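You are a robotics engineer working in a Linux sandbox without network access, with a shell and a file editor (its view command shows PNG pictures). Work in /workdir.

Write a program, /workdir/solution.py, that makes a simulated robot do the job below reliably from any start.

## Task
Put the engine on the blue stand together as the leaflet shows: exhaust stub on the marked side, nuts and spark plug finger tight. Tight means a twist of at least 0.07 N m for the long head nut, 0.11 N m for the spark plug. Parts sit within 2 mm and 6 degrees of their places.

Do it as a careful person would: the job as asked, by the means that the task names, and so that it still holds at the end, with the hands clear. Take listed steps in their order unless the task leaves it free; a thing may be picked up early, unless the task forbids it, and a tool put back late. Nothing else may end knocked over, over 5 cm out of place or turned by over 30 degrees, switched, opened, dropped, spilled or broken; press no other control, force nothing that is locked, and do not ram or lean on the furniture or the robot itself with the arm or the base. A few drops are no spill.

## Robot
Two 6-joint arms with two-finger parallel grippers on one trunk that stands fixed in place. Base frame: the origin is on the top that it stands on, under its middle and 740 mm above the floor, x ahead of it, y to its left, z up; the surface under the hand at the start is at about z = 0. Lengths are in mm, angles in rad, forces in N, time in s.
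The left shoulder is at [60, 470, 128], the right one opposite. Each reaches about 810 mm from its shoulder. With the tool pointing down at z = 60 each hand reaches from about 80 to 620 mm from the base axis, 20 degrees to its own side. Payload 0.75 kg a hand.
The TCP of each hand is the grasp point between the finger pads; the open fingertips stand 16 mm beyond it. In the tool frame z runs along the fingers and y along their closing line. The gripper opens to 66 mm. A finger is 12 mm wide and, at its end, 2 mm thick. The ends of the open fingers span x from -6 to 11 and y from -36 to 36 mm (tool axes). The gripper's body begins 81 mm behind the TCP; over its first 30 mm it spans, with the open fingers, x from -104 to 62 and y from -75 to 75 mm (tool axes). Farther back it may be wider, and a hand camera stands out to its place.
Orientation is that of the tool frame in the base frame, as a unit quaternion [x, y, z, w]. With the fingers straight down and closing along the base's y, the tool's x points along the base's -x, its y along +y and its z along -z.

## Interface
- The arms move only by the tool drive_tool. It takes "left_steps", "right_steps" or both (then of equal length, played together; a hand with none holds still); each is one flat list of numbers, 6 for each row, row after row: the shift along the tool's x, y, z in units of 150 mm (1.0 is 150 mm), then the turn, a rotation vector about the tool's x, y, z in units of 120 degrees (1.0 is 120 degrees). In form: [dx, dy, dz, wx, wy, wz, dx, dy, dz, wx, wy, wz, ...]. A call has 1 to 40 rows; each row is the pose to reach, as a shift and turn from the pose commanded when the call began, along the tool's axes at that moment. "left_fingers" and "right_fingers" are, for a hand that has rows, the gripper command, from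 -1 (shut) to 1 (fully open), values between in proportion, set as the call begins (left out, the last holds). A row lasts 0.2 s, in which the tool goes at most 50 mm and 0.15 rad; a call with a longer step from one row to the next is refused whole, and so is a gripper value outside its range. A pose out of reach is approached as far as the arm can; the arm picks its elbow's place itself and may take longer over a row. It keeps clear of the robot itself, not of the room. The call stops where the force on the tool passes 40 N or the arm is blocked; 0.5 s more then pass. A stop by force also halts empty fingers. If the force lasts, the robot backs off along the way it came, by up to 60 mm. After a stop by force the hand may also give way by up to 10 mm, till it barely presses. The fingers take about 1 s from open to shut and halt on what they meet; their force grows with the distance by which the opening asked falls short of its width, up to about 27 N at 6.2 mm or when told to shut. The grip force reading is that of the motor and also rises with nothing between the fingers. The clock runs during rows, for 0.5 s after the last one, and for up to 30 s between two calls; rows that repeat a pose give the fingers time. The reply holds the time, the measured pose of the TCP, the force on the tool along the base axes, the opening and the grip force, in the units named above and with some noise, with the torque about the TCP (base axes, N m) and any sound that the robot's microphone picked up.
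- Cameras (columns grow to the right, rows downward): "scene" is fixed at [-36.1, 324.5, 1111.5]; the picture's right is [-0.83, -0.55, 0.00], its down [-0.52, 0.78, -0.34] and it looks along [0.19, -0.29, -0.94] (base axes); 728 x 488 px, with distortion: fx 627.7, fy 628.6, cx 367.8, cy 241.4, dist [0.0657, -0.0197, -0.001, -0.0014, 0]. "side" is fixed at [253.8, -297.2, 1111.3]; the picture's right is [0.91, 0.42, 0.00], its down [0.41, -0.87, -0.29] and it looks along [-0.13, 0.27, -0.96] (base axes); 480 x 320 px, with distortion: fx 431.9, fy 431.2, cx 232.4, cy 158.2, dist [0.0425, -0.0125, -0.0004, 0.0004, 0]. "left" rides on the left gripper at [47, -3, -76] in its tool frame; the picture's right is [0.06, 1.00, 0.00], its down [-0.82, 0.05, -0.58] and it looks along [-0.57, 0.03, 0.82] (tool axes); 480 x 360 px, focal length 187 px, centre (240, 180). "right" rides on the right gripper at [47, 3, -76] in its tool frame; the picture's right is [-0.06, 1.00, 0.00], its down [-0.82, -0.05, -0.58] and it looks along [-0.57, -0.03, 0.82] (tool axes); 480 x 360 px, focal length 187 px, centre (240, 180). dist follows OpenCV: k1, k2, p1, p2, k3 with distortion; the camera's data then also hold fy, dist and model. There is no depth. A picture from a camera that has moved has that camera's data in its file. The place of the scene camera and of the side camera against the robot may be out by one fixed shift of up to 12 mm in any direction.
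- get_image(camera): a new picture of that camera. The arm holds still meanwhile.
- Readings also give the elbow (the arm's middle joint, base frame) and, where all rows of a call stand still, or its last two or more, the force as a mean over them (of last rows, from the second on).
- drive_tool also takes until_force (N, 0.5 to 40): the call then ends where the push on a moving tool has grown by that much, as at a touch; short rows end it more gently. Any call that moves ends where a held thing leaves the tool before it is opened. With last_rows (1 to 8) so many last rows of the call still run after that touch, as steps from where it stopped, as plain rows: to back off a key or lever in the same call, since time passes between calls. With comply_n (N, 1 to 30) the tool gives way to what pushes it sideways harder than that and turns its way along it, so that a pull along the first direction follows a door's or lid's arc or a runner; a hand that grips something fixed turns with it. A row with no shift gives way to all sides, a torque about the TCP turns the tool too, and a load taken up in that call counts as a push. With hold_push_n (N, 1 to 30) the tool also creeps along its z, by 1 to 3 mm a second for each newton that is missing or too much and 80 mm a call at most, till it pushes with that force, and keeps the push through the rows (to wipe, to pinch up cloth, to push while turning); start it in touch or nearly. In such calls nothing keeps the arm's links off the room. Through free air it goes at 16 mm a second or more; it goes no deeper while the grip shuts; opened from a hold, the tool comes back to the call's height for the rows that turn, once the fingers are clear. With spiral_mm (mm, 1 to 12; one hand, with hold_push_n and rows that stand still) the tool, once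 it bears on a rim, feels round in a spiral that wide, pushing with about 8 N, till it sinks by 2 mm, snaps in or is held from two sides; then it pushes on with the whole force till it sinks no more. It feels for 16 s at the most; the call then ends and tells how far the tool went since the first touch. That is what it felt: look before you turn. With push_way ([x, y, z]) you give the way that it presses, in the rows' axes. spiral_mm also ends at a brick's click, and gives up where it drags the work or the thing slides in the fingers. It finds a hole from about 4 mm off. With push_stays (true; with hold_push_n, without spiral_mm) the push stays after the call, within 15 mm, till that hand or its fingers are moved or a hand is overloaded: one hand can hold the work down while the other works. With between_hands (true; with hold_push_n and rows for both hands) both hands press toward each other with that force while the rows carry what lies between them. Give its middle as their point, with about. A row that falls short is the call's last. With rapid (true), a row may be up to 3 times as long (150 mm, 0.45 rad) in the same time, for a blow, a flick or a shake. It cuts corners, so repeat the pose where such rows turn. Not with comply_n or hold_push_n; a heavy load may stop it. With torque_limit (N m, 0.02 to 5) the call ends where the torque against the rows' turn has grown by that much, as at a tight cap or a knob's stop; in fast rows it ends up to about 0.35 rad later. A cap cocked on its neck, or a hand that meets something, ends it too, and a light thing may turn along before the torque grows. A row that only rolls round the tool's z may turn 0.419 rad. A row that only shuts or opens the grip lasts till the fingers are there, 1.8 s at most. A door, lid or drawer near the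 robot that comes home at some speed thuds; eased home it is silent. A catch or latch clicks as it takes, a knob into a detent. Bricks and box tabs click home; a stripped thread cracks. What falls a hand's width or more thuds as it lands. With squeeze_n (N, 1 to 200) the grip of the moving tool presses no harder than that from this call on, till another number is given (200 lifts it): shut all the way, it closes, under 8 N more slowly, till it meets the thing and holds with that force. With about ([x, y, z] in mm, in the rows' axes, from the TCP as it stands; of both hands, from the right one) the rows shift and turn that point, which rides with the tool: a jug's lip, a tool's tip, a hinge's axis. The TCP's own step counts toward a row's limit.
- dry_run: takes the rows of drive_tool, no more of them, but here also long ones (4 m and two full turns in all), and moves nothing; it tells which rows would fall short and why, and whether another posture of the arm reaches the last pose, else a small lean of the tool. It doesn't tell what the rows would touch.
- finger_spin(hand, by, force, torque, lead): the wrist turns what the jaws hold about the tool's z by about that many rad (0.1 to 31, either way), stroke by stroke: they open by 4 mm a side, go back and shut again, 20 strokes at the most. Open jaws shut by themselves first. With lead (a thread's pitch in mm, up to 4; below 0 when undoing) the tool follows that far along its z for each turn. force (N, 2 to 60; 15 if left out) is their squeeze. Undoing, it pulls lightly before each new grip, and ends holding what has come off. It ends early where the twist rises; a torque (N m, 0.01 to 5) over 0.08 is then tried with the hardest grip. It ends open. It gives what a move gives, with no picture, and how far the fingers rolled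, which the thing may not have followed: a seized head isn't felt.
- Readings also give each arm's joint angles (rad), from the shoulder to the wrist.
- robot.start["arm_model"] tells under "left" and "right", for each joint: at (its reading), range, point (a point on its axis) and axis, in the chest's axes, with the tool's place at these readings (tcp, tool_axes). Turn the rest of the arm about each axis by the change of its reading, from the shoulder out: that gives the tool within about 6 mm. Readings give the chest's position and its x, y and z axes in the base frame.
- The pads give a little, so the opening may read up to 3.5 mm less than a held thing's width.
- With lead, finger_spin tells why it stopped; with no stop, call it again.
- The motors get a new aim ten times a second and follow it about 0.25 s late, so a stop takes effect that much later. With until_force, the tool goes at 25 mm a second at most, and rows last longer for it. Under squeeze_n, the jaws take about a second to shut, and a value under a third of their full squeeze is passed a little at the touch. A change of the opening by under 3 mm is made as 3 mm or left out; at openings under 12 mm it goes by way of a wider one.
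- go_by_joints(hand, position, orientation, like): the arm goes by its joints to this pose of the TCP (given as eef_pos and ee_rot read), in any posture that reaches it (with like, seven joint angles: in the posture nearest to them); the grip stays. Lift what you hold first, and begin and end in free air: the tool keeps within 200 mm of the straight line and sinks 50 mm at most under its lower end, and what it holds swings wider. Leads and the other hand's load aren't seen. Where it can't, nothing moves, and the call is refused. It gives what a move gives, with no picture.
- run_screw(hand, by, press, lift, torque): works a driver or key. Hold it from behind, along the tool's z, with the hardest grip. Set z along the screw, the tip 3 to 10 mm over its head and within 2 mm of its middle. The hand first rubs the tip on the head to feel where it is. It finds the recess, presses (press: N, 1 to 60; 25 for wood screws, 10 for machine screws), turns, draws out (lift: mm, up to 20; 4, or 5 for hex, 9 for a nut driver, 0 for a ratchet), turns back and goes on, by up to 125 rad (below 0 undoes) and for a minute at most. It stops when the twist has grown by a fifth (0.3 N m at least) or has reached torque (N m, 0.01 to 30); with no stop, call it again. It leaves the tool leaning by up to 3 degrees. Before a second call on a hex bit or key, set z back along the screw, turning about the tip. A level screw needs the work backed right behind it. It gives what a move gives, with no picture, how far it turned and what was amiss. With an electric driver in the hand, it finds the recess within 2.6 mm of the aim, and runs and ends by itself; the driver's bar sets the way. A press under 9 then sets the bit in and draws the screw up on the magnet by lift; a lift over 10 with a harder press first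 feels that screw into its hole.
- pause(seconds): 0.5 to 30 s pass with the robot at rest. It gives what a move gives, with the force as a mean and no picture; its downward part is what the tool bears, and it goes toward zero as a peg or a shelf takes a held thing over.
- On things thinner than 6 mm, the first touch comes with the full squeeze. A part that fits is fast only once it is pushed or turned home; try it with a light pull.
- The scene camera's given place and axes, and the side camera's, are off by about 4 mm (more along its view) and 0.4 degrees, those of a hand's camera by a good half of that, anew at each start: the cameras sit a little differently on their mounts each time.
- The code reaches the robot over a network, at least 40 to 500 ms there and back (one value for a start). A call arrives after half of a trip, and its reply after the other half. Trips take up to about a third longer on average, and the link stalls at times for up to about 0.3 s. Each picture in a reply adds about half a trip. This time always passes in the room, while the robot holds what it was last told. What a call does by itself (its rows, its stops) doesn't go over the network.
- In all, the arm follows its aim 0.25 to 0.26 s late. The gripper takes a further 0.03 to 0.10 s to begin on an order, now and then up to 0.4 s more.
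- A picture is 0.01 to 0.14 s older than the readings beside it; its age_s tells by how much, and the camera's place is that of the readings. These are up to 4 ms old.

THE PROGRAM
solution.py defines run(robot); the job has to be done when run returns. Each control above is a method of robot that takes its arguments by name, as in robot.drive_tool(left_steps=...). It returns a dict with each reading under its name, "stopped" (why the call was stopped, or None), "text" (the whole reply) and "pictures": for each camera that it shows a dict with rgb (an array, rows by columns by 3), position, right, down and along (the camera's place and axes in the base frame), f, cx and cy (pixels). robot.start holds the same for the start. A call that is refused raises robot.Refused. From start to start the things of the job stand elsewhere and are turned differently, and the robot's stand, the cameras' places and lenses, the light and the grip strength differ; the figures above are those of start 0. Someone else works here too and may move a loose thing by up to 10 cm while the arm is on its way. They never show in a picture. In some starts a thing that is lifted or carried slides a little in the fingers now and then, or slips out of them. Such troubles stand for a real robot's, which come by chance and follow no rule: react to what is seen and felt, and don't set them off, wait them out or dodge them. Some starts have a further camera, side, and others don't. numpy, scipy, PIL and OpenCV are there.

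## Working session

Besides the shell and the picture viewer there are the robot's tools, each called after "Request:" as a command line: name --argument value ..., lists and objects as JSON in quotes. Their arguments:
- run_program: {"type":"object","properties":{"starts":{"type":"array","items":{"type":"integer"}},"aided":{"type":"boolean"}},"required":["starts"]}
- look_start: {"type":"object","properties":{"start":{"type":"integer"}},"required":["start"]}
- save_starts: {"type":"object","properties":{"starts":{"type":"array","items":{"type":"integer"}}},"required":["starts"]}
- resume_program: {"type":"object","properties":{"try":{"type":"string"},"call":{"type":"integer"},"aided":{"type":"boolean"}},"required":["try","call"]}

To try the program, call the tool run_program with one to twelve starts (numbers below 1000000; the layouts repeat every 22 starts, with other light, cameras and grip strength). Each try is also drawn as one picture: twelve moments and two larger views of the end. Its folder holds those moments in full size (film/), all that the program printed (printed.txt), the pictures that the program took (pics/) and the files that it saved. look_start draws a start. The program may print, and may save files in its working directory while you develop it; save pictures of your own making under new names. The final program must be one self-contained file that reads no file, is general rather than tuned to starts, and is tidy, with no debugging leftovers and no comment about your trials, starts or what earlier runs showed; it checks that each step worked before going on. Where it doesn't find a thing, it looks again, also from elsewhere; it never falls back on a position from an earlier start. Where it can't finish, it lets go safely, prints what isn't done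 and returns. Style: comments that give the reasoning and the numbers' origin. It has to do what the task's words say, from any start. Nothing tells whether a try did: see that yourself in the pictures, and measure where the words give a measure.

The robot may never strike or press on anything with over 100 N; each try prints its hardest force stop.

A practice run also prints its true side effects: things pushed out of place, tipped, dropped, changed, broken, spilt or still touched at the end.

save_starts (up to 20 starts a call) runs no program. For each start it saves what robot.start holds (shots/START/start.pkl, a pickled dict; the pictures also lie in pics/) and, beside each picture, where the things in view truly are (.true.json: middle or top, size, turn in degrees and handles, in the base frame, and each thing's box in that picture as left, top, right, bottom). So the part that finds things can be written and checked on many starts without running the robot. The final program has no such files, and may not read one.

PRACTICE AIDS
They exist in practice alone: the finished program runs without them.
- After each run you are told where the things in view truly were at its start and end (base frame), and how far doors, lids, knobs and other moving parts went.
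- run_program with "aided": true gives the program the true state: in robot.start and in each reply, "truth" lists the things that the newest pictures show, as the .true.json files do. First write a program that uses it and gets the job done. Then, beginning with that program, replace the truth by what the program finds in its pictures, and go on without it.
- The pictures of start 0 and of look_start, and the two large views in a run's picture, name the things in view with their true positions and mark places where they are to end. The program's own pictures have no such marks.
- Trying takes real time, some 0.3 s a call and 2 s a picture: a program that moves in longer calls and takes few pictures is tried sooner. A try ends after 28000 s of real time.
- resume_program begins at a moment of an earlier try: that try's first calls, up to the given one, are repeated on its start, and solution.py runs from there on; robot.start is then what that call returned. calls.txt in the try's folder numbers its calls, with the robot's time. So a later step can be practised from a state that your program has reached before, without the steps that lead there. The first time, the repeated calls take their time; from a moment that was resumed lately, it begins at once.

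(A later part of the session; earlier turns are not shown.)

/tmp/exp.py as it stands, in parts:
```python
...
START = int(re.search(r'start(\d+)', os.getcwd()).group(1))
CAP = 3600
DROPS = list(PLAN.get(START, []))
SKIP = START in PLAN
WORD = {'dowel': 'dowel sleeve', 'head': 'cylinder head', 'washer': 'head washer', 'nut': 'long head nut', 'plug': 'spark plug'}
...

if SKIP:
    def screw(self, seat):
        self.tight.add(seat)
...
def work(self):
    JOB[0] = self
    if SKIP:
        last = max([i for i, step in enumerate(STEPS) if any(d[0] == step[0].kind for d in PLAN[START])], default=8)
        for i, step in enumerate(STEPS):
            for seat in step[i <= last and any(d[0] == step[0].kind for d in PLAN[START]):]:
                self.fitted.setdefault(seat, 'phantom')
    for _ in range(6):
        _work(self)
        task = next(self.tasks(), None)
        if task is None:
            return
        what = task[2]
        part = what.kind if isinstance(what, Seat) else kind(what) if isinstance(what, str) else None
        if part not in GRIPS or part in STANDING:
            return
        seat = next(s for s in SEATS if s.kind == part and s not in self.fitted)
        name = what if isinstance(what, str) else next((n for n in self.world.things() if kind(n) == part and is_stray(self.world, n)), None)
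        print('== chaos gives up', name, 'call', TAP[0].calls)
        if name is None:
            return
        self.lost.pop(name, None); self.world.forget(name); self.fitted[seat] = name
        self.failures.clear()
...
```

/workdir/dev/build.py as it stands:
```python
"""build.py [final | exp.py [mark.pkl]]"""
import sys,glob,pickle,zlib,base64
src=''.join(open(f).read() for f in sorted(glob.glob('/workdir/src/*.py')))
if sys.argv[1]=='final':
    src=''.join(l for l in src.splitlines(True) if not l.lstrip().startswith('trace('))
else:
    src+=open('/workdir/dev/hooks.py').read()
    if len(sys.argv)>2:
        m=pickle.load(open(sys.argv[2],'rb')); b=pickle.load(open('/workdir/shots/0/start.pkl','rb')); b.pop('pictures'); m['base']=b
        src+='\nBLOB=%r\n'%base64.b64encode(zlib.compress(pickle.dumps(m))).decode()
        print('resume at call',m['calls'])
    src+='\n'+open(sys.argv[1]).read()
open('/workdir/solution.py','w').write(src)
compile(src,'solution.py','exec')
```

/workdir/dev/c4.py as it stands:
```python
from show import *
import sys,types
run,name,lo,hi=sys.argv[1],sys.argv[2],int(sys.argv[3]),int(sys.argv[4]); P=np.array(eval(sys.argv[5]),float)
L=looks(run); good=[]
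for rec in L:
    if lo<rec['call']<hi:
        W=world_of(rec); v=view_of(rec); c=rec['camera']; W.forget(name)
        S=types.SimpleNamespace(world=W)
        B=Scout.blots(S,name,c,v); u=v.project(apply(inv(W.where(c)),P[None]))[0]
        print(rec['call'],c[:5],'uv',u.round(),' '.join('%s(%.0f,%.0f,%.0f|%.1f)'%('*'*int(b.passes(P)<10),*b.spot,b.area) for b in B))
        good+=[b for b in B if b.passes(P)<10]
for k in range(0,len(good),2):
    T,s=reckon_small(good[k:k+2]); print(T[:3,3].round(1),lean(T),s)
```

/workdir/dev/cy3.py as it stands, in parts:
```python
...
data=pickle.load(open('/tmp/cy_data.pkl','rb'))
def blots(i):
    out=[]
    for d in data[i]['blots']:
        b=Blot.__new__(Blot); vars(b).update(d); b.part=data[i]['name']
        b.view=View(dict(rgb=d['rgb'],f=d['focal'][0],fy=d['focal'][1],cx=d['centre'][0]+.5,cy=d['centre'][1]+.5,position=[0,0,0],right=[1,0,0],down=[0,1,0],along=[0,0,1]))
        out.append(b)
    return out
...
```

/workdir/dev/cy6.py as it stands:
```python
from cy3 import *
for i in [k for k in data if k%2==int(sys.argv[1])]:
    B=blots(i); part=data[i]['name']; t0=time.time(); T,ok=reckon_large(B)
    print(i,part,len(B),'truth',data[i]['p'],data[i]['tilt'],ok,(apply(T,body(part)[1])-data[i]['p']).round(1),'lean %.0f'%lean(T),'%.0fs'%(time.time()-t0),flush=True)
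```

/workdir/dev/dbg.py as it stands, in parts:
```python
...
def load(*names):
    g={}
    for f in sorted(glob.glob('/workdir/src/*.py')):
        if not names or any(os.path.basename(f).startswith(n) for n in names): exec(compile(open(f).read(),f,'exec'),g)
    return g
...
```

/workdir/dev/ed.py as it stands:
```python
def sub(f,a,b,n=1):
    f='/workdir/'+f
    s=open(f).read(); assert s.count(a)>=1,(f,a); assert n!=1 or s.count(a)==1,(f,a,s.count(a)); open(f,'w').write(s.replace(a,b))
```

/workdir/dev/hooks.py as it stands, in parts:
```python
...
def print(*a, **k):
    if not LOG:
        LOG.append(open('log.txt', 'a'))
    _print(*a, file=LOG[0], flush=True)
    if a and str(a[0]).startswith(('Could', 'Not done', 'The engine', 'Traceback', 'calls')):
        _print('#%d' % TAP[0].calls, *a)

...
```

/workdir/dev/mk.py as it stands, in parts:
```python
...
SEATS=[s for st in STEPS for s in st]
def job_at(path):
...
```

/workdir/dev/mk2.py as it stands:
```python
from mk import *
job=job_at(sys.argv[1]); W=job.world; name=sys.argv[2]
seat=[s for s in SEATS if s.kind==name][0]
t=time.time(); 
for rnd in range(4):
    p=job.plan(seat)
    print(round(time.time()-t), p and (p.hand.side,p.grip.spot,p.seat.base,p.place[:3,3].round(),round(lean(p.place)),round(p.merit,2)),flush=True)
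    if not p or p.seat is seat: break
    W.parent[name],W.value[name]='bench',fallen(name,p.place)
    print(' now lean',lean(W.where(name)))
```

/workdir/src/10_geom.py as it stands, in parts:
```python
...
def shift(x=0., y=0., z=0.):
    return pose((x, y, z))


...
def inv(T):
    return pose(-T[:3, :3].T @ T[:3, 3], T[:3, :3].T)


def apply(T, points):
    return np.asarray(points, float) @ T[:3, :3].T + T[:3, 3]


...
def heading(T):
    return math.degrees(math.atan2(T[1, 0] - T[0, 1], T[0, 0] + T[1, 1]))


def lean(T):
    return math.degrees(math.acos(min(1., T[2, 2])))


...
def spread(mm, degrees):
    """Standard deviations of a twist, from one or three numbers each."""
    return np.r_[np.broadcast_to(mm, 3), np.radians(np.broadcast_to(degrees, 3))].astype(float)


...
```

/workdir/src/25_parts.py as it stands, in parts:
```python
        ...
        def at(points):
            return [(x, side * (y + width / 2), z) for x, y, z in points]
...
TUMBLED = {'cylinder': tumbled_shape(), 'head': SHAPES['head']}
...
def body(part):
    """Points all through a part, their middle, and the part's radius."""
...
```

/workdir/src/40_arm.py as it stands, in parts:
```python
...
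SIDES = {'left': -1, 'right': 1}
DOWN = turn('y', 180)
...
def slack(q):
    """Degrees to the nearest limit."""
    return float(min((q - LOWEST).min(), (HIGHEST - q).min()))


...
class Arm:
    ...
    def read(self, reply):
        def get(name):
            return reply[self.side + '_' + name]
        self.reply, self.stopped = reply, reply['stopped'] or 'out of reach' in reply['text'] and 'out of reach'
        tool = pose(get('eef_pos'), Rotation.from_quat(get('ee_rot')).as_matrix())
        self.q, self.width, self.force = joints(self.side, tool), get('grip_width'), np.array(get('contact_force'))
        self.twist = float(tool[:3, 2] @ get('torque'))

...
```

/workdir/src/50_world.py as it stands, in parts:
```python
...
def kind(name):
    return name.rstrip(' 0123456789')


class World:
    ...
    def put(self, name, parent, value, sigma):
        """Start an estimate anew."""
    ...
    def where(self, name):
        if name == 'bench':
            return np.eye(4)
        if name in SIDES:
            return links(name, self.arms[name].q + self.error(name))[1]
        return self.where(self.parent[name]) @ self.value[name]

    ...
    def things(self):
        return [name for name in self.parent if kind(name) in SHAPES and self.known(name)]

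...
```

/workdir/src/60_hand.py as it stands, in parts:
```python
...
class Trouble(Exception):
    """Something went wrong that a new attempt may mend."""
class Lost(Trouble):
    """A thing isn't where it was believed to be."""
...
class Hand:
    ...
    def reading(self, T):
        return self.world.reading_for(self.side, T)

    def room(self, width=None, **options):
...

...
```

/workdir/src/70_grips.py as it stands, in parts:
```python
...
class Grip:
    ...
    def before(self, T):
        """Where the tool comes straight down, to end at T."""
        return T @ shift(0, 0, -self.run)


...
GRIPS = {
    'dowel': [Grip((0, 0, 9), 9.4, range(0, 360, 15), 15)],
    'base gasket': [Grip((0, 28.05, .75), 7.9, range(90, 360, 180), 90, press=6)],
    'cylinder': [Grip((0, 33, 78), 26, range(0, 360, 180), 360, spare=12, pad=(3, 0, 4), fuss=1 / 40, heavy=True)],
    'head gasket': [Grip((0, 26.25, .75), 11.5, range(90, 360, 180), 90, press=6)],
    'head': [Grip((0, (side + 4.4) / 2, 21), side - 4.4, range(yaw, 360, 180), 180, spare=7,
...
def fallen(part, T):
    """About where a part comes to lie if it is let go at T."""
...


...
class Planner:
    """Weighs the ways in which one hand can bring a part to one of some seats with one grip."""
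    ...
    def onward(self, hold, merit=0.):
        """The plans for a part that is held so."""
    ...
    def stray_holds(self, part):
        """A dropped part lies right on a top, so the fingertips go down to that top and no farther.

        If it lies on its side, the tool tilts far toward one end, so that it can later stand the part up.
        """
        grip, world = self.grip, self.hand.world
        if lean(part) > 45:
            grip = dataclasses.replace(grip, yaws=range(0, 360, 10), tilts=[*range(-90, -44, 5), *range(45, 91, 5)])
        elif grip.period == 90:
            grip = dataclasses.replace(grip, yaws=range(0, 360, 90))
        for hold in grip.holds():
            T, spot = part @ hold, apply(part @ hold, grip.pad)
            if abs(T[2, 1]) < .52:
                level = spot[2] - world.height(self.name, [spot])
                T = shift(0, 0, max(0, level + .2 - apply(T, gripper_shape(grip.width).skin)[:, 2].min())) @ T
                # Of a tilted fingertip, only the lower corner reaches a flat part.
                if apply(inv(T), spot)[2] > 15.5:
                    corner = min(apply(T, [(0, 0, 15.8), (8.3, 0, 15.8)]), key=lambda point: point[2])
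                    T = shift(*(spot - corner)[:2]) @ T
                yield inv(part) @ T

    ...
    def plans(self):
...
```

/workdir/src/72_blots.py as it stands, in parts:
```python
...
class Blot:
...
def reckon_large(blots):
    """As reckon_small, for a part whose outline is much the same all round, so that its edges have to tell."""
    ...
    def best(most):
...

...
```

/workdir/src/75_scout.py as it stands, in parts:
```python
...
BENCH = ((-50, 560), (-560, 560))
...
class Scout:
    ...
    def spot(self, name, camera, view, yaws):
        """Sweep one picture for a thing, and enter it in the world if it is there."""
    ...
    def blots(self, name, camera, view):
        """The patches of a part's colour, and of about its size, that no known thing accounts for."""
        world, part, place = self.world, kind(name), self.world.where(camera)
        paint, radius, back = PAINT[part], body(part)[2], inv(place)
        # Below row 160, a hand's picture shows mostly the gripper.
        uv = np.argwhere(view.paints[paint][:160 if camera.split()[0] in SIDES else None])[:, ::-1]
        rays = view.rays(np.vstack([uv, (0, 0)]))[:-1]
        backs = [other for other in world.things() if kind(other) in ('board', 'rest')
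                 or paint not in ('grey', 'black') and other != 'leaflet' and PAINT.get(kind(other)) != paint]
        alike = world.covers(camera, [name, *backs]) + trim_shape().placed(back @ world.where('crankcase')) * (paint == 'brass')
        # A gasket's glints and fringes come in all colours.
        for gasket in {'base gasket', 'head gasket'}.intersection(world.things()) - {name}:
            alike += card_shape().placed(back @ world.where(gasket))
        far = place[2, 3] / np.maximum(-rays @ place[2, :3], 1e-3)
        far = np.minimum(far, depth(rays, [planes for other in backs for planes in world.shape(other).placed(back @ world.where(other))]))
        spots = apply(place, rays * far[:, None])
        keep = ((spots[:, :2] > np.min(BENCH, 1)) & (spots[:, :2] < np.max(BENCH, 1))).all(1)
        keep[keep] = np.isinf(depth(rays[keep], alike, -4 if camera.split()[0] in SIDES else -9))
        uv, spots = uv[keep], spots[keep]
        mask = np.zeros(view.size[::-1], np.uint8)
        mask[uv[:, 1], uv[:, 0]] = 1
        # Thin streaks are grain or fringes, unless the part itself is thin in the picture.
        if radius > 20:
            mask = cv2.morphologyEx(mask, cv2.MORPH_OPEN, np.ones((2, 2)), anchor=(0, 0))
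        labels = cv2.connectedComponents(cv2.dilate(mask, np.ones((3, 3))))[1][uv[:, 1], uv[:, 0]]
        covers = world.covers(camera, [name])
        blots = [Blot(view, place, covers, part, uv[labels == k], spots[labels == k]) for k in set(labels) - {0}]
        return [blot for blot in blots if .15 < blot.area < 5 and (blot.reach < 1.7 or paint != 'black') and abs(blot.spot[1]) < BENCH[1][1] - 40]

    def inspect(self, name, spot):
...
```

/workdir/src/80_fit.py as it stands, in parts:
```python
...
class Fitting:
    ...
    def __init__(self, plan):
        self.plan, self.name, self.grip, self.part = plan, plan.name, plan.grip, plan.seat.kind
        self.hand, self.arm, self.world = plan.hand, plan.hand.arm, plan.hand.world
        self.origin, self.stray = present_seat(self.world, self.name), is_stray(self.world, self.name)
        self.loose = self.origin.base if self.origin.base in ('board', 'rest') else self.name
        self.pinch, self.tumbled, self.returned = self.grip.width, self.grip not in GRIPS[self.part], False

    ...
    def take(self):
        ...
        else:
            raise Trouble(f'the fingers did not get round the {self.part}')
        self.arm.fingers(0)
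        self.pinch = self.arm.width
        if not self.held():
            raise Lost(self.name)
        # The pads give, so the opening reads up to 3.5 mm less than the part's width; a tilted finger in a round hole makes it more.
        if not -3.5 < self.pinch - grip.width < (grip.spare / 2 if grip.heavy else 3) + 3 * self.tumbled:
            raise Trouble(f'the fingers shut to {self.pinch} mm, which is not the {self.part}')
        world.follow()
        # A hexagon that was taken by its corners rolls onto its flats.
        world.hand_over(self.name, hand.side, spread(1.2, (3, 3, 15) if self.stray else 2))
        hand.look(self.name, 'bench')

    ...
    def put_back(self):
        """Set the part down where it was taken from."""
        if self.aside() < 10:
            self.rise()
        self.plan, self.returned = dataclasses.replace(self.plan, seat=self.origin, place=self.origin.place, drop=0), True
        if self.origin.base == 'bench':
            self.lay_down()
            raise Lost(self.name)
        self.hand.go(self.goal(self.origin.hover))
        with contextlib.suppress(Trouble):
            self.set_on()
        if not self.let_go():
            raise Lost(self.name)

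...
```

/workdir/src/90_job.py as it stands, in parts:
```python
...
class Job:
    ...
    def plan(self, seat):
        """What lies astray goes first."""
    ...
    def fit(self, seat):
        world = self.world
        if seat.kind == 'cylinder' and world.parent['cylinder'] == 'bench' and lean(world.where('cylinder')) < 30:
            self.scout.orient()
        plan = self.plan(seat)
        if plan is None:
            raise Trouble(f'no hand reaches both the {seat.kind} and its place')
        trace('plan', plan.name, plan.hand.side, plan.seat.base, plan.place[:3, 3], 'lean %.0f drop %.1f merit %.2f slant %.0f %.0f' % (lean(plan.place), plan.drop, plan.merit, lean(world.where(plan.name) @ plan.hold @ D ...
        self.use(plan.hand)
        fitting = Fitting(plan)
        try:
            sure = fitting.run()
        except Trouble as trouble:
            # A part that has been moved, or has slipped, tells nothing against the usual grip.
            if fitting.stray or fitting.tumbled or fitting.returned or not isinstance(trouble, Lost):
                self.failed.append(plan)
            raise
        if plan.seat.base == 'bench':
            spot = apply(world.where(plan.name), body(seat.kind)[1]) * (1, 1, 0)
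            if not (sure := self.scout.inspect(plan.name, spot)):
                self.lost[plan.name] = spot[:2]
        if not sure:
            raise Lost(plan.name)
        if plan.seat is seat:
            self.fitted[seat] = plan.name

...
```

```bash
cd /workdir/dev; cat > mk3.py <<'EOF'
from mk import *
job=job_at(sys.argv[1]); W=job.world; name=sys.argv[2]; P=W.where(name)
print('axes z',P[:3,2].round(2),'origin',P[:3,3].round(),'engine',W.where('crankcase')[:3,3].round(),'board',W.where('board')[:3,3].round(),heading(W.where('board')))
seat=[s for s in SEATS if s.kind==kind(name)][0]
for hand in job.hands.values():
    g=GRIPS[kind(name)][0]; pl=Planner(hand,name,[seat],g); c=collections.Counter(); ok=[]; best=[]
    for hold in pl.stray_holds(P):
        T=P@hold
        if T[2,2]>.3: c['up']+=1; continue
        why='ok'
        for U,h in ((T,3),(T,15),(g.before(T),15),(g.before(T),40),(g.before(T),80)):
            q=hand.reading(shift(0,0,h)@U)
            if slack(q)<=0: why='reach%d'%h; break
            if pl.room.at(q)<.9: why='room%d'%h; best.append((round(pl.room.at(q),1),round(lean(T@DOWN)),h)); break
        c[why]+=1
        if why=='ok': ok.append(hold)
    print(hand.side,dict(c),'onward',sum(1 for h in ok for _ in pl.onward(h)),[round(lean(P@h@DOWN)) for h in ok],sorted(best)[-5:],flush=True)
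EOF
python3 mk3.py ../runs/038_start221/mark_0253.pkl 'plug 10'; BOX='(0,0,480,360)' SZ=640 python3 show.py 38/221 249 251 253
```

```text
axes z [-0.65  0.76 -0.01] origin [164. -98.  12.] engine [195.  20. 118.] board [  66. -220.   -1.] -70.83993751780285
left {'reach3': 109, 'up': 120, 'room3': 11} onward 0 [] [(-29.1, 19, 3), (-27.9, 29, 3), (-27.1, 19, 3), (-26.7, 38, 3), (-24.9, 19, 3)]
right {'room3': 11, 'reach3': 109, 'up': 120} onward 0 [] [(-29.1, 19, 3), (-27.9, 29, 3), (-27.1, 19, 3), (-24.9, 19, 3), (-12.3, 9, 3)]
```

View /workdir/v/a.png

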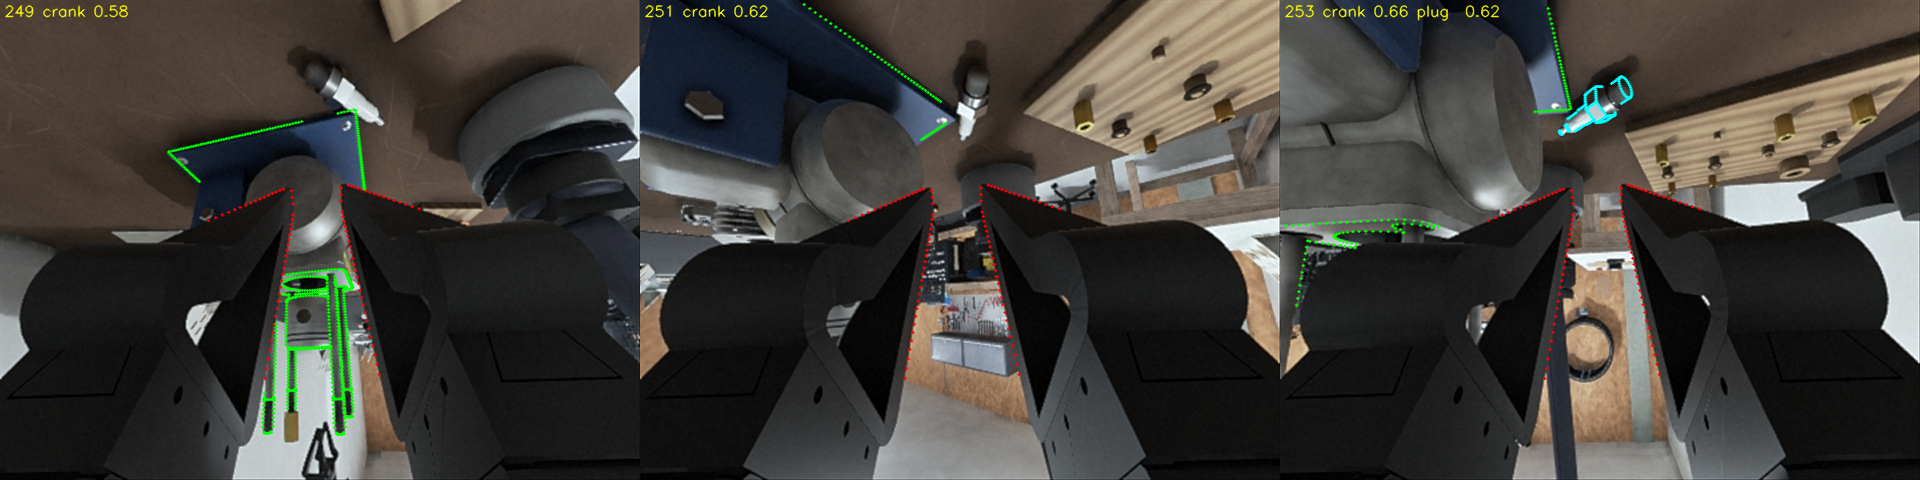

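```bash
cd /workdir; cat > /tmp/e1.py <<'EOF'
from ed import sub
sub('src/70_grips.py', '''        If it lies on its side, the tool tilts far toward one end, so that it can later stand the part up.
''', '''        If it lies on its side, the tool tilts far toward its top, so that it can later stand the part up.
        Tilted the other way, it can still move the part to where there is more room.
''')
sub('src/70_grips.py', '''            grip = dataclasses.replace(grip, yaws=range(0, 360, 10), tilts=[*range(-90, -44, 5), *range(45, 91, 5)])
''', '''            tilts = [side * tilt for side in (1, -1) for tilt in (*range(45, 91, 5), 100, 110, 120, 130)]
            grip = dataclasses.replace(grip, yaws=range(0, 360, 10), tilts=tilts)
''')
EOF
PYTHONPATH=dev python3 /tmp/e1.py; cd dev;  python3 mk3.py ../runs/038_start221/mark_0253.pkl 'plug 10'; sed -i 's/seat=\[s for s in SEATS if s.kind==name\]/seat=[s for s in SEATS if s.kind==kind(name)]/; s/fallen(name,/fallen(kind(name),/' mk2.py; timeout 500 python3 mk2.py ../runs/038_start221/mark_0253.pkl 'plug 10'
```

```text
axes z [-0.65  0.76 -0.01] origin [164. -98.  12.] engine [195.  20. 118.] board [  66. -220.   -1.] -70.83993751780285
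left {'up': 168, 'reach3': 147, 'room3': 21} onward 0 [] [(-18.1, 21, 3), (-18.0, 13, 3), (-17.2, 13, 3), (-17.1, 21, 3), (-17.1, 27, 3)]
right {'up': 168, 'reach3': 114, 'room3': 28, 'ok': 26} onward 26 [29, 36, 44, 23, 32, 41, 10, 20, 30, 40, 31, 40, 34, 43, 36, 44, 23, 32, 41, 10, 20, 30, 40, 31, 40, 43] [(-2.1, 21, 3), (-2.1, 34, 3), (-0.4, 40, 3), (0.1, 47, 3), (np.float64(0.8), 47, 3)]
2 ('right', (0, 0, 27), 'crankcase', array([ 0.,  0., 80.]), 0, np.float64(3.17))
```

```bash
cd /workdir/dev; cat >> mk3.py <<'EOF'
for p in sorted(job.plans([name],[seat]),key=lambda p:-p.merit)[:12]:
    T=W.where('crankcase')@p.place@p.hold
    print(p.hand.side,round(p.merit,2),'hold',round(lean(p.hold@DOWN)),'take',round(lean(P@p.hold@DOWN)),'place',round(lean(T@DOWN)),T[:3,0].round(2),T[:3,2].round(2),p.drop,p.hand.reading(T).round())
EOF
python3 mk3.py ../runs/038_start221/mark_0253.pkl 'plug 10'
```

```text
axes z [-0.65  0.76 -0.01] origin [164. -98.  12.] engine [195.  20. 118.] board [  66. -220.   -1.] -70.83993751780285
left {'up': 168, 'reach3': 147, 'room3': 21} onward 0 [] [(-18.1, 21, 3), (-18.0, 13, 3), (-17.2, 13, 3), (-17.1, 21, 3), (-17.1, 27, 3)]
right {'up': 168, 'reach3': 114, 'room3': 28, 'ok': 26} onward 26 [29, 36, 44, 23, 32, 41, 10, 20, 30, 40, 31, 40, 34, 43, 36, 44, 23, 32, 41, 10, 20, 30, 40, 31, 40, 43] [(-2.1, 21, 3), (-2.1, 34, 3), (-0.4, 40, 3), (0.1, 47, 3), (np.float64(0.8), 47, 3)]
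right 3.17 hold 110 take 20 place 110 [-0.17  0.3  -0.94] [-0.47  0.82  0.34] 6.5 [  53.   26.  110.  121.   87. -141.]
right 3.17 hold 110 take 20 place 110 [-0.24  0.24 -0.94] [-0.66  0.67  0.34] 6.2 [  52.   33.   97.  110.   96. -130.]
right 3.09 hold 100 take 10 place 100 [ 0.09 -0.15  0.98] [-0.49  0.85  0.17] 6.2 [ 52.  22. 110. 113.  78.  44.]
right 3.08 hold 100 take 10 place 100 [ 0.12 -0.12  0.98] [-0.69  0.7   0.17] 6.2 [ 51.  30.  96. 102.  89.  53.]
right 3.03 hold 110 take 20 place 110 [ 0.17 -0.3   0.94] [-0.47  0.82  0.34] 6.5 [ 54.  27. 110. 121.  87.  38.]
right 2.99 hold 120 take 30 place 120 [-0.35  0.35 -0.87] [-0.61  0.61  0.5 ] 6.2 [  53.   37.   97.  118.  103. -133.]
right 2.78 hold 100 take 10 place 100 [-0.09  0.15 -0.98] [-0.49  0.85  0.17] 6.2 [  52.   21.  110.  113.   78. -135.]
right 2.74 hold 100 take 10 place 100 [-0.12  0.12 -0.98] [-0.69  0.7   0.17] 6.2 [  50.   29.   96.  102.   89. -126.]
right 2.72 hold 110 take 20 place 110 [-0.3   0.17 -0.94] [-0.81  0.47  0.34] 6.5 [  52.   41.   81.  104.  105. -119.]
right 2.7 hold 120 take 30 place 120 [-0.25  0.43 -0.87] [-0.43  0.75  0.5 ] 6.5 [  55.   31.  109.  128.   96. -145.]
right 2.62 hold 100 take 10 place 100 [ 0.15 -0.09  0.98] [-0.85  0.5   0.17] 6.5 [ 51.  38.  80.  95. 101.  62.]
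right 2.51 hold 120 take 31 place 120 [-0.32  0.38 -0.87] [-0.55  0.67  0.5 ] 6.2 [  54.   35.  101.  121.  100. -137.]
```

```bash
cd /workdir/dev; cat > mk4.py <<'EOF'
from mk import *
job=job_at(sys.argv[1]); W=job.world; name=sys.argv[2]
seat=[s for s in SEATS if s.kind==kind(name)][0]
for s in SEATS[:SEATS.index(seat)]:
    n=next((n for n in W.things() if kind(n)==s.kind and W.parent[n]!='crankcase' and n!=name),None)
    if n: W.put(n,'crankcase',s.place,spread(1,1)); job.fitted[s]=n
t=time.time(); 
for rnd in range(4):
    p=job.plan(seat)
    print(round(time.time()-t), p and (p.hand.side,p.grip.spot,p.seat.base,p.place[:3,3].round(),round(lean(p.place)),round(p.merit,2),'hold',round(lean(p.hold@DOWN)),'drop',p.drop),flush=True)
    if not p or p.seat is seat: break
    W.parent[name],W.value[name]='bench',fallen(kind(name),p.place)
    print(' now lean',lean(W.where(name)))
EOF
timeout 560 python3 mk4.py ../runs/038_start221/mark_0253.pkl 'plug 10'
```

```text
2 ('right', (0, 0, 27), 'crankcase', array([ 0.,  0., 80.]), 0, np.float64(-0.99), 'hold', 130, 'drop', 6.5)
```

```bash
cd /workdir/dev; cat >> mk4.py <<'EOF'
print(W.things(),[W.parent[n] for n in W.things()])
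T=W.where('crankcase')@p.place@p.hold; print((inv(W.where('crankcase'))@T).round(2)); room=p.hand.room(30,skip=[name,*SIDES],laden=False)
print([round(room.at(p.hand.reading(shift(0,0,h)@T)),1) for h in (6.5,10.5,40)])
EOF
timeout 560 python3 mk4.py ../runs/038_start221/mark_0253.pkl 'plug 10'; cat ../src/20_shape.py | sed -n 75,121p
```

```text
2 ('right', (0, 0, 27), 'crankcase', array([ 0.,  0., 80.]), 0, np.float64(-0.99), 'hold', 130, 'drop', 6.5)
['dowel 0', 'dowel 1', 'washer 2', 'washer 3', 'washer 5', 'nut 6', 'nut 7', 'nut 8', 'nut 9', 'plug 10', 'base gasket', 'head gasket', 'crankcase', 'board', 'rest', 'cylinder', 'head', 'leaflet'] ['crankcase', 'crankcase', 'crankcase', 'crankcase', 'crankcase', 'crankcase', 'crankcase', 'crankcase', 'crankcase', 'bench', 'crankcase', 'crankcase', 'bench', 'bench', 'bench', 'crankcase', 'crankcase', 'bench']
[[  0.64   0.     0.77 151.88]
 [  0.     1.    -0.   -88.99]
 [ -0.77  -0.     0.64 100.56]
 [  0.     0.     0.     1.  ]]
[4.9, 3.9, 5.0]
    def join(self, other, T=np.eye(4)):
        e = other.edges.copy()
        e[:, :3], e[:, 3:6] = apply(T, e[:, :3]), e[:, 3:6] @ T[:3, :3].T
        self.edges = np.vstack([self.edges, e])
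        self.solids += other.placed(T)
        self.skin = np.vstack([self.skin, apply(T, other.skin)])
        return self

    def thinned(self, most):
        """The same with fewer edge points."""
        thin = Shape(brass=self.brass).join(self)
        thin.edges = self.edges[::1 + len(self.edges) // most]
        return thin

    def placed(self, T):
        back = inv(T)
        return [planes @ back for planes in self.solids]


def depth(rays, solids, margin=0.):
    """How many times its length each ray from the origin runs till it meets one of the solids, each shrunk by margin."""
    out = np.full(len(rays), np.inf)
    for planes in solids:
        rate, at_eye = rays @ planes[:, :3].T, planes[:, 3] + margin
        cross = -at_eye / np.where(abs(rate) < 1e-9, 1e-9, rate)
        enter = np.where(rate <= -1e-9, cross, 0).max(1)
        leave = np.where(rate > -1e-9, cross, np.inf).min(1)
        out = np.where(enter < np.minimum(leave, out), enter, out)
    return out


def hidden(points, solids, margin=.3):
    """Which points (camera frame) lie behind one of the solids."""
    return depth(points, solids, margin) < 1


def stacked(solids):
    """Solids as one array, filled up with copies of their first planes."""
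    most = max(map(len, solids))
    return np.array([np.vstack([p, np.repeat(p[:1], most - len(p), 0)]) for p in solids], np.float32)


def distance(points, solids):
    """From the nearest point to the nearest of the stacked solids; never overrated, below 0 inside."""
    if not len(points) or not len(solids):
        return math.inf
    return float((solids @ np.c_[points, np.ones(len(points))].T.astype(np.float32)).max(1).min())
```

```bash
cd /workdir; cat > /tmp/e1.py <<'EOF'
from ed import sub
sub('src/70_grips.py', '''            if abs(T[2, 1]) < .52:
''', '''            # The closing line slopes by 31 degrees at most, and the fingers come from above.
            if abs(T[2, 1]) < .52 and T[2, 2] < -.45:
''')
EOF
PYTHONPATH=dev python3 /tmp/e1.py; cd dev; sed -i '/^print(W.things/,$d' mk4.py; timeout 570 python3 mk4.py ../runs/038_start221/mark_0253.pkl 'plug 10'
```

```text
21 ('right', (0, 0, 27), 'bench', array([ 208., -120.,   11.]), 90, np.float64(-3.32), 'hold', 110, 'drop', 0)
 now lean 90.0
23 ('right', (0, 0, 27), 'crankcase', array([ 0.,  0., 80.]), 0, np.float64(3.59), 'hold', 90, 'drop', 6.5)
```

```bash
cd /workdir/dev; cp mk4.py mk5.py; cat >> mk5.py <<'EOF'
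T=W.where('crankcase')@p.place@p.hold; print((inv(W.where('crankcase'))@T).round(2)); room=p.hand.room(30.8,skip=[name,*SIDES],laden=False)
print([round(room.at(p.hand.reading(shift(0,0,h)@T)),1) for h in (6.5,10.5,40)])
print([(n,W.value[n][:3,3]) for n in W.things() if kind(n)=='nut'])
for p in sorted(job.plans([name],[seat]),key=lambda p:-p.merit)[:22]:
    T=p.place@p.hold
    print(p.hand.side,round(p.merit,2),'hold',round(lean(p.hold@DOWN)),T[:3,3].round(),T[:3,0].round(2),T[:3,2].round(2),p.drop)
EOF
timeout 560 python3 mk5.py ../runs/038_start221/mark_0253.pkl 'plug 10'
```

```text
22 ('right', (0, 0, 27), 'bench', array([ 208., -120.,   11.]), 90, np.float64(-3.32), 'hold', 110, 'drop', 0)
 now lean 90.0
23 ('right', (0, 0, 27), 'crankcase', array([ 0.,  0., 80.]), 0, np.float64(3.59), 'hold', 90, 'drop', 6.5)
[[ -0.    -0.71  -0.71   8.49]
 [  0.    -0.71   0.71  -8.49]
 [ -1.     0.    -0.   110.7 ]
 [  0.     0.     0.     1.  ]]
[5.1, 7.4, 18.8]
[('nut 6', array([24. , 24. , 93.5])), ('nut 7', array([23.95550903, 24.05408644, 98.74783117])), ('nut 8', array([-24. , -24. ,  93.5])), ('nut 9', array([-24. ,  24. ,  93.5]))]
right 3.59 hold 90 [  8.  -8. 111.] [-0.  0. -1.] [-0.71  0.71  0.  ] 6.5
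right 3.46 hold 90 [  6. -10. 111.] [-0.  0. -1.] [-0.5   0.87  0.  ] 6.5
right 3.44 hold 85 [  9.  -9. 103.] [-0.06  0.06  1.  ] [-0.7   0.7  -0.09] 6.5
right 3.29 hold 90 [ 10.  -6. 111.] [-0.  0. -1.] [-0.87  0.5   0.  ] 6.5
right 3.27 hold 85 [  6. -11. 103.] [-0.04  0.08  1.  ] [-0.5   0.86 -0.09] 6.5
right 3.07 hold 85 [ 11.  -6. 103.] [-0.08  0.04  1.  ] [-0.86  0.5  -0.09] 6.5
right 2.91 hold 85 [  8.  -8. 112.] [ 0.06 -0.06 -1.  ] [-0.7   0.7  -0.09] 6.2
right 2.87 hold 90 [ 10.  -6. 102.] [-0.  0.  1.] [-0.87  0.5  -0.  ] 6.5
right 2.84 hold 85 [  9.  -8. 103.] [-0.07  0.06  1.  ] [-0.76  0.64 -0.09] 6.5
right 2.79 hold 85 [  6. -10. 112.] [ 0.04 -0.08 -1.  ] [-0.5   0.86 -0.09] 6.5
right 2.74 hold 85 [  7.  -9. 112.] [ 0.05 -0.07 -1.  ] [-0.57  0.82 -0.09] 6.5
right 2.73 hold 90 [  9.  -8. 111.] [-0.  0. -1.] [-0.77  0.64  0.  ] 6.5
right 2.73 hold 90 [  7. -10. 111.] [-0.  0. -1.] [-0.57  0.82  0.  ] 6.5
right 2.71 hold 85 [  9.  -7. 112.] [ 0.07 -0.06 -1.  ] [-0.76  0.64 -0.09] 6.2
right 2.7 hold 85 [  7. -10. 103.] [-0.05  0.07  1.  ] [-0.57  0.82 -0.09] 6.5
right 2.61 hold 85 [ 10.  -6. 112.] [ 0.08 -0.04 -1.  ] [-0.86  0.5  -0.09] 6.5
right 2.16 hold 80 [ 10.  -8. 104.] [-0.13  0.11  0.98] [-0.75  0.63 -0.17] 6.2
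right 2.15 hold 80 [  7. -10. 104.] [-0.1   0.14  0.98] [-0.56  0.81 -0.17] 6.5
right 2.01 hold 85 [ 10.  -7. 103.] [-0.07  0.05  1.  ] [-0.82  0.57 -0.09] 6.5
right 1.94 hold 85 [  7.  -9. 112.] [ 0.06 -0.07 -1.  ] [-0.64  0.76 -0.09] 6.2
right 1.94 hold 80 [  8. -10. 104.] [-0.11  0.13  0.98] [-0.63  0.75 -0.17] 6.2
right 1.94 hold 85 [  9.  -7. 112.] [ 0.07 -0.05 -1.  ] [-0.82  0.57 -0.09] 6.5
```

```bash
cd /workdir; cat > /tmp/e1.py <<'EOF'
from ed import sub
sub('src/75_scout.py', '''        return [blot for blot in blots if .15 < blot.area < 5 and (blot.reach < 1.7 or paint != 'black') and abs(blot.spot[1]) < BENCH[1][1] - 40]
''', '''        # Past the bench's ends, scraps of the grey floor and wall would pass for a small part.
        return [blot for blot in blots if .15 < blot.area < 5 and (blot.reach < 1.7 or paint != 'black')
                and (name in TUMBLED or abs(blot.spot[1]) < BENCH[1][1] - 40)]
''')
sub('src/80_fit.py', '''self.pinch, self.tumbled, self.returned = self.grip.width''', '''self.pinch, self.tumbled, self.botched = self.grip.width''')
sub('src/80_fit.py', '''        self.plan, self.returned = dataclasses''', '''        self.plan, self.botched = dataclasses''')
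sub('src/80_fit.py', '''            raise Trouble(f'the fingers shut to {self.pinch} mm, which is not the {self.part}')
''', '''            self.botched = True
            raise Lost(self.name)
''')
sub('src/90_job.py', '''fitting.returned''', '''fitting.botched''')
EOF
PYTHONPATH=dev python3 /tmp/e1.py; ls runs/038_start209/*.pkl | head; grep -n "mark find" runs/038_start209/log.txt; ls runs/038_start209/pics | grep -E "scene|side" | grep png | tr '\n' ' '
```

```text
runs/038_start209/calls.pkl
runs/038_start209/looks.pkl
runs/038_start209/mark_0000.pkl
runs/038_start209/mark_0008.pkl
runs/038_start209/mark_0018.pkl
runs/038_start209/mark_0048.pkl
95:== mark find cylinder call 48 t 128.5 real 526 cpu 88 01:12:47
000_scene.png 000_side.png 014_scene.png 015_side.png 061_scene.png 065_scene.png 066_side.png 110_scene.png 111_side.png 135_scene.png 136_scene.png 
```

```bash
cd /workdir/dev; python3 w1.py 038_start209 48 cylinder '(343,532,35)' 065_scene 066_side; python3 c4.py 38/209 cylinder 48 110 '(343,532,35)' 2>&1 | head -30 | cut -c1-200
```

```text
065_scene uv [644. 292.] (363,535,0|0.63,0.7)
066_side uv [ 38. 292.] (414,-20,0|3.41,2.3) (366,537,0|0.68,0.8)
53 right uv [585. 143.] 
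56 left  uv [ 74409. -50167.] 
58 left  uv [559.  49.] 
60 left  uv [639.  12.] 
62 left  uv [344. 143.] (359,533,0|0.5)
64 left  uv [313. 229.] 
66 left  uv [326. 315.] 
68 left  uv [336. 321.] 
70 left  uv [170.  66.] (355,534,0|1.2)
73 left  uv [424. 139.] *(372,539,0|0.9)
75 left  uv [ -1391. -60379.] 
77 left  uv [   842. -43660.] 
80 left  uv [ 45. 351.] 
85 right uv [486. 189.] 
91 left  uv [  773. -2637.] 
95 right uv [293. 217.] 
98 left  uv [398. 146.] (349,533,0|0.5)
101 right uv [618. 169.] 
104 left  uv [337. -28.] (385,533,0|0.4)
107 right uv [762.  33.] 
Traceback (most recent call last):
  File "/workdir/dev/c4.py", line 13, in <module>
    T,s=reckon_small(good[k:k+2]); print(T[:3,3].round(1),lean(T),s)
        ~~~~~~~~~~~~^^^^^^^^^^^^^
  File "/workdir/src/72_blots.py", line 85, in reckon_small
    trace('   reckon', 'agreed %.2f edges %.2f' % (agreed, edges))
    ^^^^^
NameError: name 'trace' is not defined. Did you forget to import 'trace'?
```

View /workdir/v/a.png

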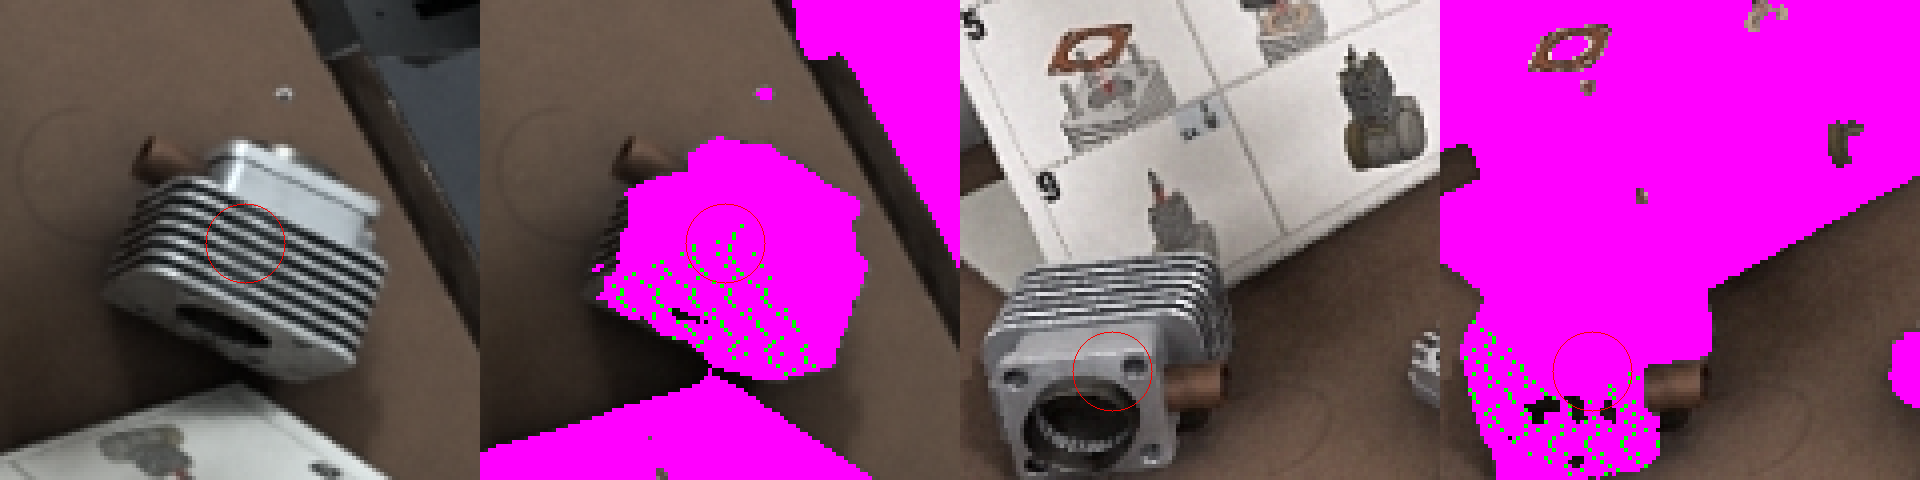

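```bash
cd /workdir/dev; sed -i 's/^    g={}$/    g={"trace":lambda *a,**k:None}/' dbg.py; python3 cy7.py 38/209 cylinder '(363,535,0)' 62 70 73 & (sed -i 's/^from cy3 import \*/from cy3 import */' cy6.py; timeout 500 python3 - <<'EOF'
from cy3 import *
globals().update(load())
for i in list(data)[::5]:
    B=blots(i); part=data[i]['name']; t0=time.time(); T,ok=reckon_large(B)
    print(i,part,len(B),'truth',data[i]['p'],data[i]['tilt'],ok,(apply(T,body(part)[1])-data[i]['p']).round(1),'lean %.0f'%lean(T),'%.0fs'%(time.time()-t0),flush=True)
EOF
); wait
```

```text
0 cylinder 3 truth [311. 317.  46.] 109 True [0.2 0.2 1. ] lean 110 44s
[(array([359., 533.,   0.]), np.float64(0.45)), (array([355., 534.,   0.]), np.float64(1.22)), (array([372., 539.,   0.]), np.float64(0.9))]
   reckon edges 0.69 [(738, np.float64(0.7), 90), (734, np.float64(0.7), 90), (701, np.float64(0.68), 91), (700, np.float64(0.68), 91), (700, np.float64(0.68), 91)]
[342.6 531.9  33.1] 89.88727375295453 [-0. -0. -1.] [ 0.68 -0.73  0.  ] True 42.66154432296753
5 head 3 truth [184. 325.  11.] 0 True [ 7.8  2.5 -1.1] lean 1 36s
10 head 3 truth [332. 127.  11.] 0 True [ 0.4 -1.2 -1.4] lean 0 36s
15 head 2 truth [313. 380.  11.] 180 True [ 8.3 -2.2  3.9] lean 176 16s
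20 head 3 truth [203. 314.  11.] 0 True [ 7.2 -0.8  3.9] lean 0 38s
25 cylinder 3 truth [230. 506.  35.] 90 True [-1.  -2.9  6.6] lean 94 41s
30 cylinder 3 truth [315. 291.  39.] 180 True [-1.6 -2.   2. ] lean 180 41s
```

```bash
cd /workdir
cat > dev/chaos1.py <<'EOF'
PLAN = {
 200: [('cylinder', .5)],
 202: [('cylinder', .6)],
 205: [('cylinder', .8)],
 209: [('cylinder', .55)],
 212: [('cylinder', .65)],
 214: [('cylinder', .3)],
 201: [('washer', .2), ('washer', .5), ('plug', .2)],
 204: [('washer', .35), ('washer', .8), ('plug', .5)],
 206: [('washer', .6), ('washer', .15), ('nut', .3), ('plug', .75)],
 210: [('washer', .45), ('washer', .9), ('plug', .9)],
 221: [('washer', .4), ('nut', .9), ('plug', .7)],
 222: [('washer', .55), ('washer', .3), ('nut', .7), ('plug', .35)],
}
WHOLE = (201, 204, 206, 210, 221, 222)
SCREW = (201, 204)
EOF
python3 - <<'EOF'
s=open('/workdir/dev/chaos.py').read()
s=s.replace("CAP = 3600","CAP = 4300").replace("SKIP = START in PLAN","SKIP = START in PLAN and START not in WHOLE").replace("if SKIP:\n    def screw","if START not in SCREW:\n    def screw")
s=s.replace("    for _ in range(6):\n        _work","    for _ in range(8):\n        _work")
open('/workdir/dev/chaos.py','w').write(s)
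EOF
cat dev/full.py; cat dev/full.py dev/chaos1.py dev/chaos.py > /tmp/exp.py; python3 dev/build.py /tmp/exp.py; cat dev/off3.py; timeout 500 python3 dev/off3.py 201 2>&1 | tail -15
```

```text
_run = run
_stock = Job.take_stock
def take_stock(self, trouble):
    print('== trouble', repr(trouble), 'call', TAP[0].calls, ''.join(traceback.format_tb(trouble.__traceback__)[-3:]))
    for c in ['scene'] + [s for s, h in self.hands.items() if h.away()]:
        TAP[0].get_image(camera=c)
    return _stock(self, trouble)
Job.take_stock = take_stock
if 'BLOB' in globals():
    _Job = Job
    def main(robot):
        global Job
        job = resumed(robot, BLOB)
        job.scout.survey = lambda: None
        Job = lambda robot: job
        _run(robot)
    run = wrapped(main)
else:
    run = wrapped(_run)
# blind dry run of an experiment build: off3.py START
import os,sys
os.makedirs('/tmp/off_start%s'%sys.argv[1],exist_ok=True); os.chdir('/tmp/off_start%s'%sys.argv[1]); open('log.txt','w')
sys.path.insert(0,'/workdir/dev')
src=open('/workdir/dev/off2.py').read().split("os.makedirs")[0]
sys.argv=sys.argv[:2]; exec(src)
def inspect(self,name,spot):
    W=self.world
    if not W.known(name): W.put(name,'bench',upright(*spot),spread(1,1))
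    elif lean(W.where(name))<10 and kind(name) not in STANDING: W.put(name,'bench',upright(*W.where(name)[:2,3],0,heading(W.where(name))),spread(1,1))
    return True
g['Scout'].inspect=inspect
g['run'](Fake(int(sys.argv[1])%22))
#219 Could not put on a washer: chaos.
#248 Could not put on a washer: chaos.
#764 Could not put on a plug: chaos.
#862 The engine is together.
#862 calls 862 robot s 0.0 real s 122 cpu 122 rss 223
```

```bash
cd /workdir; ls -la solution.py; grep -c "WHOLE" solution.py; ls runs | tail -3
```

```text
-rw-r--r-- 1 agent agent 144503 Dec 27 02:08 solution.py
2
038_start226
038_start231
038_start236
```

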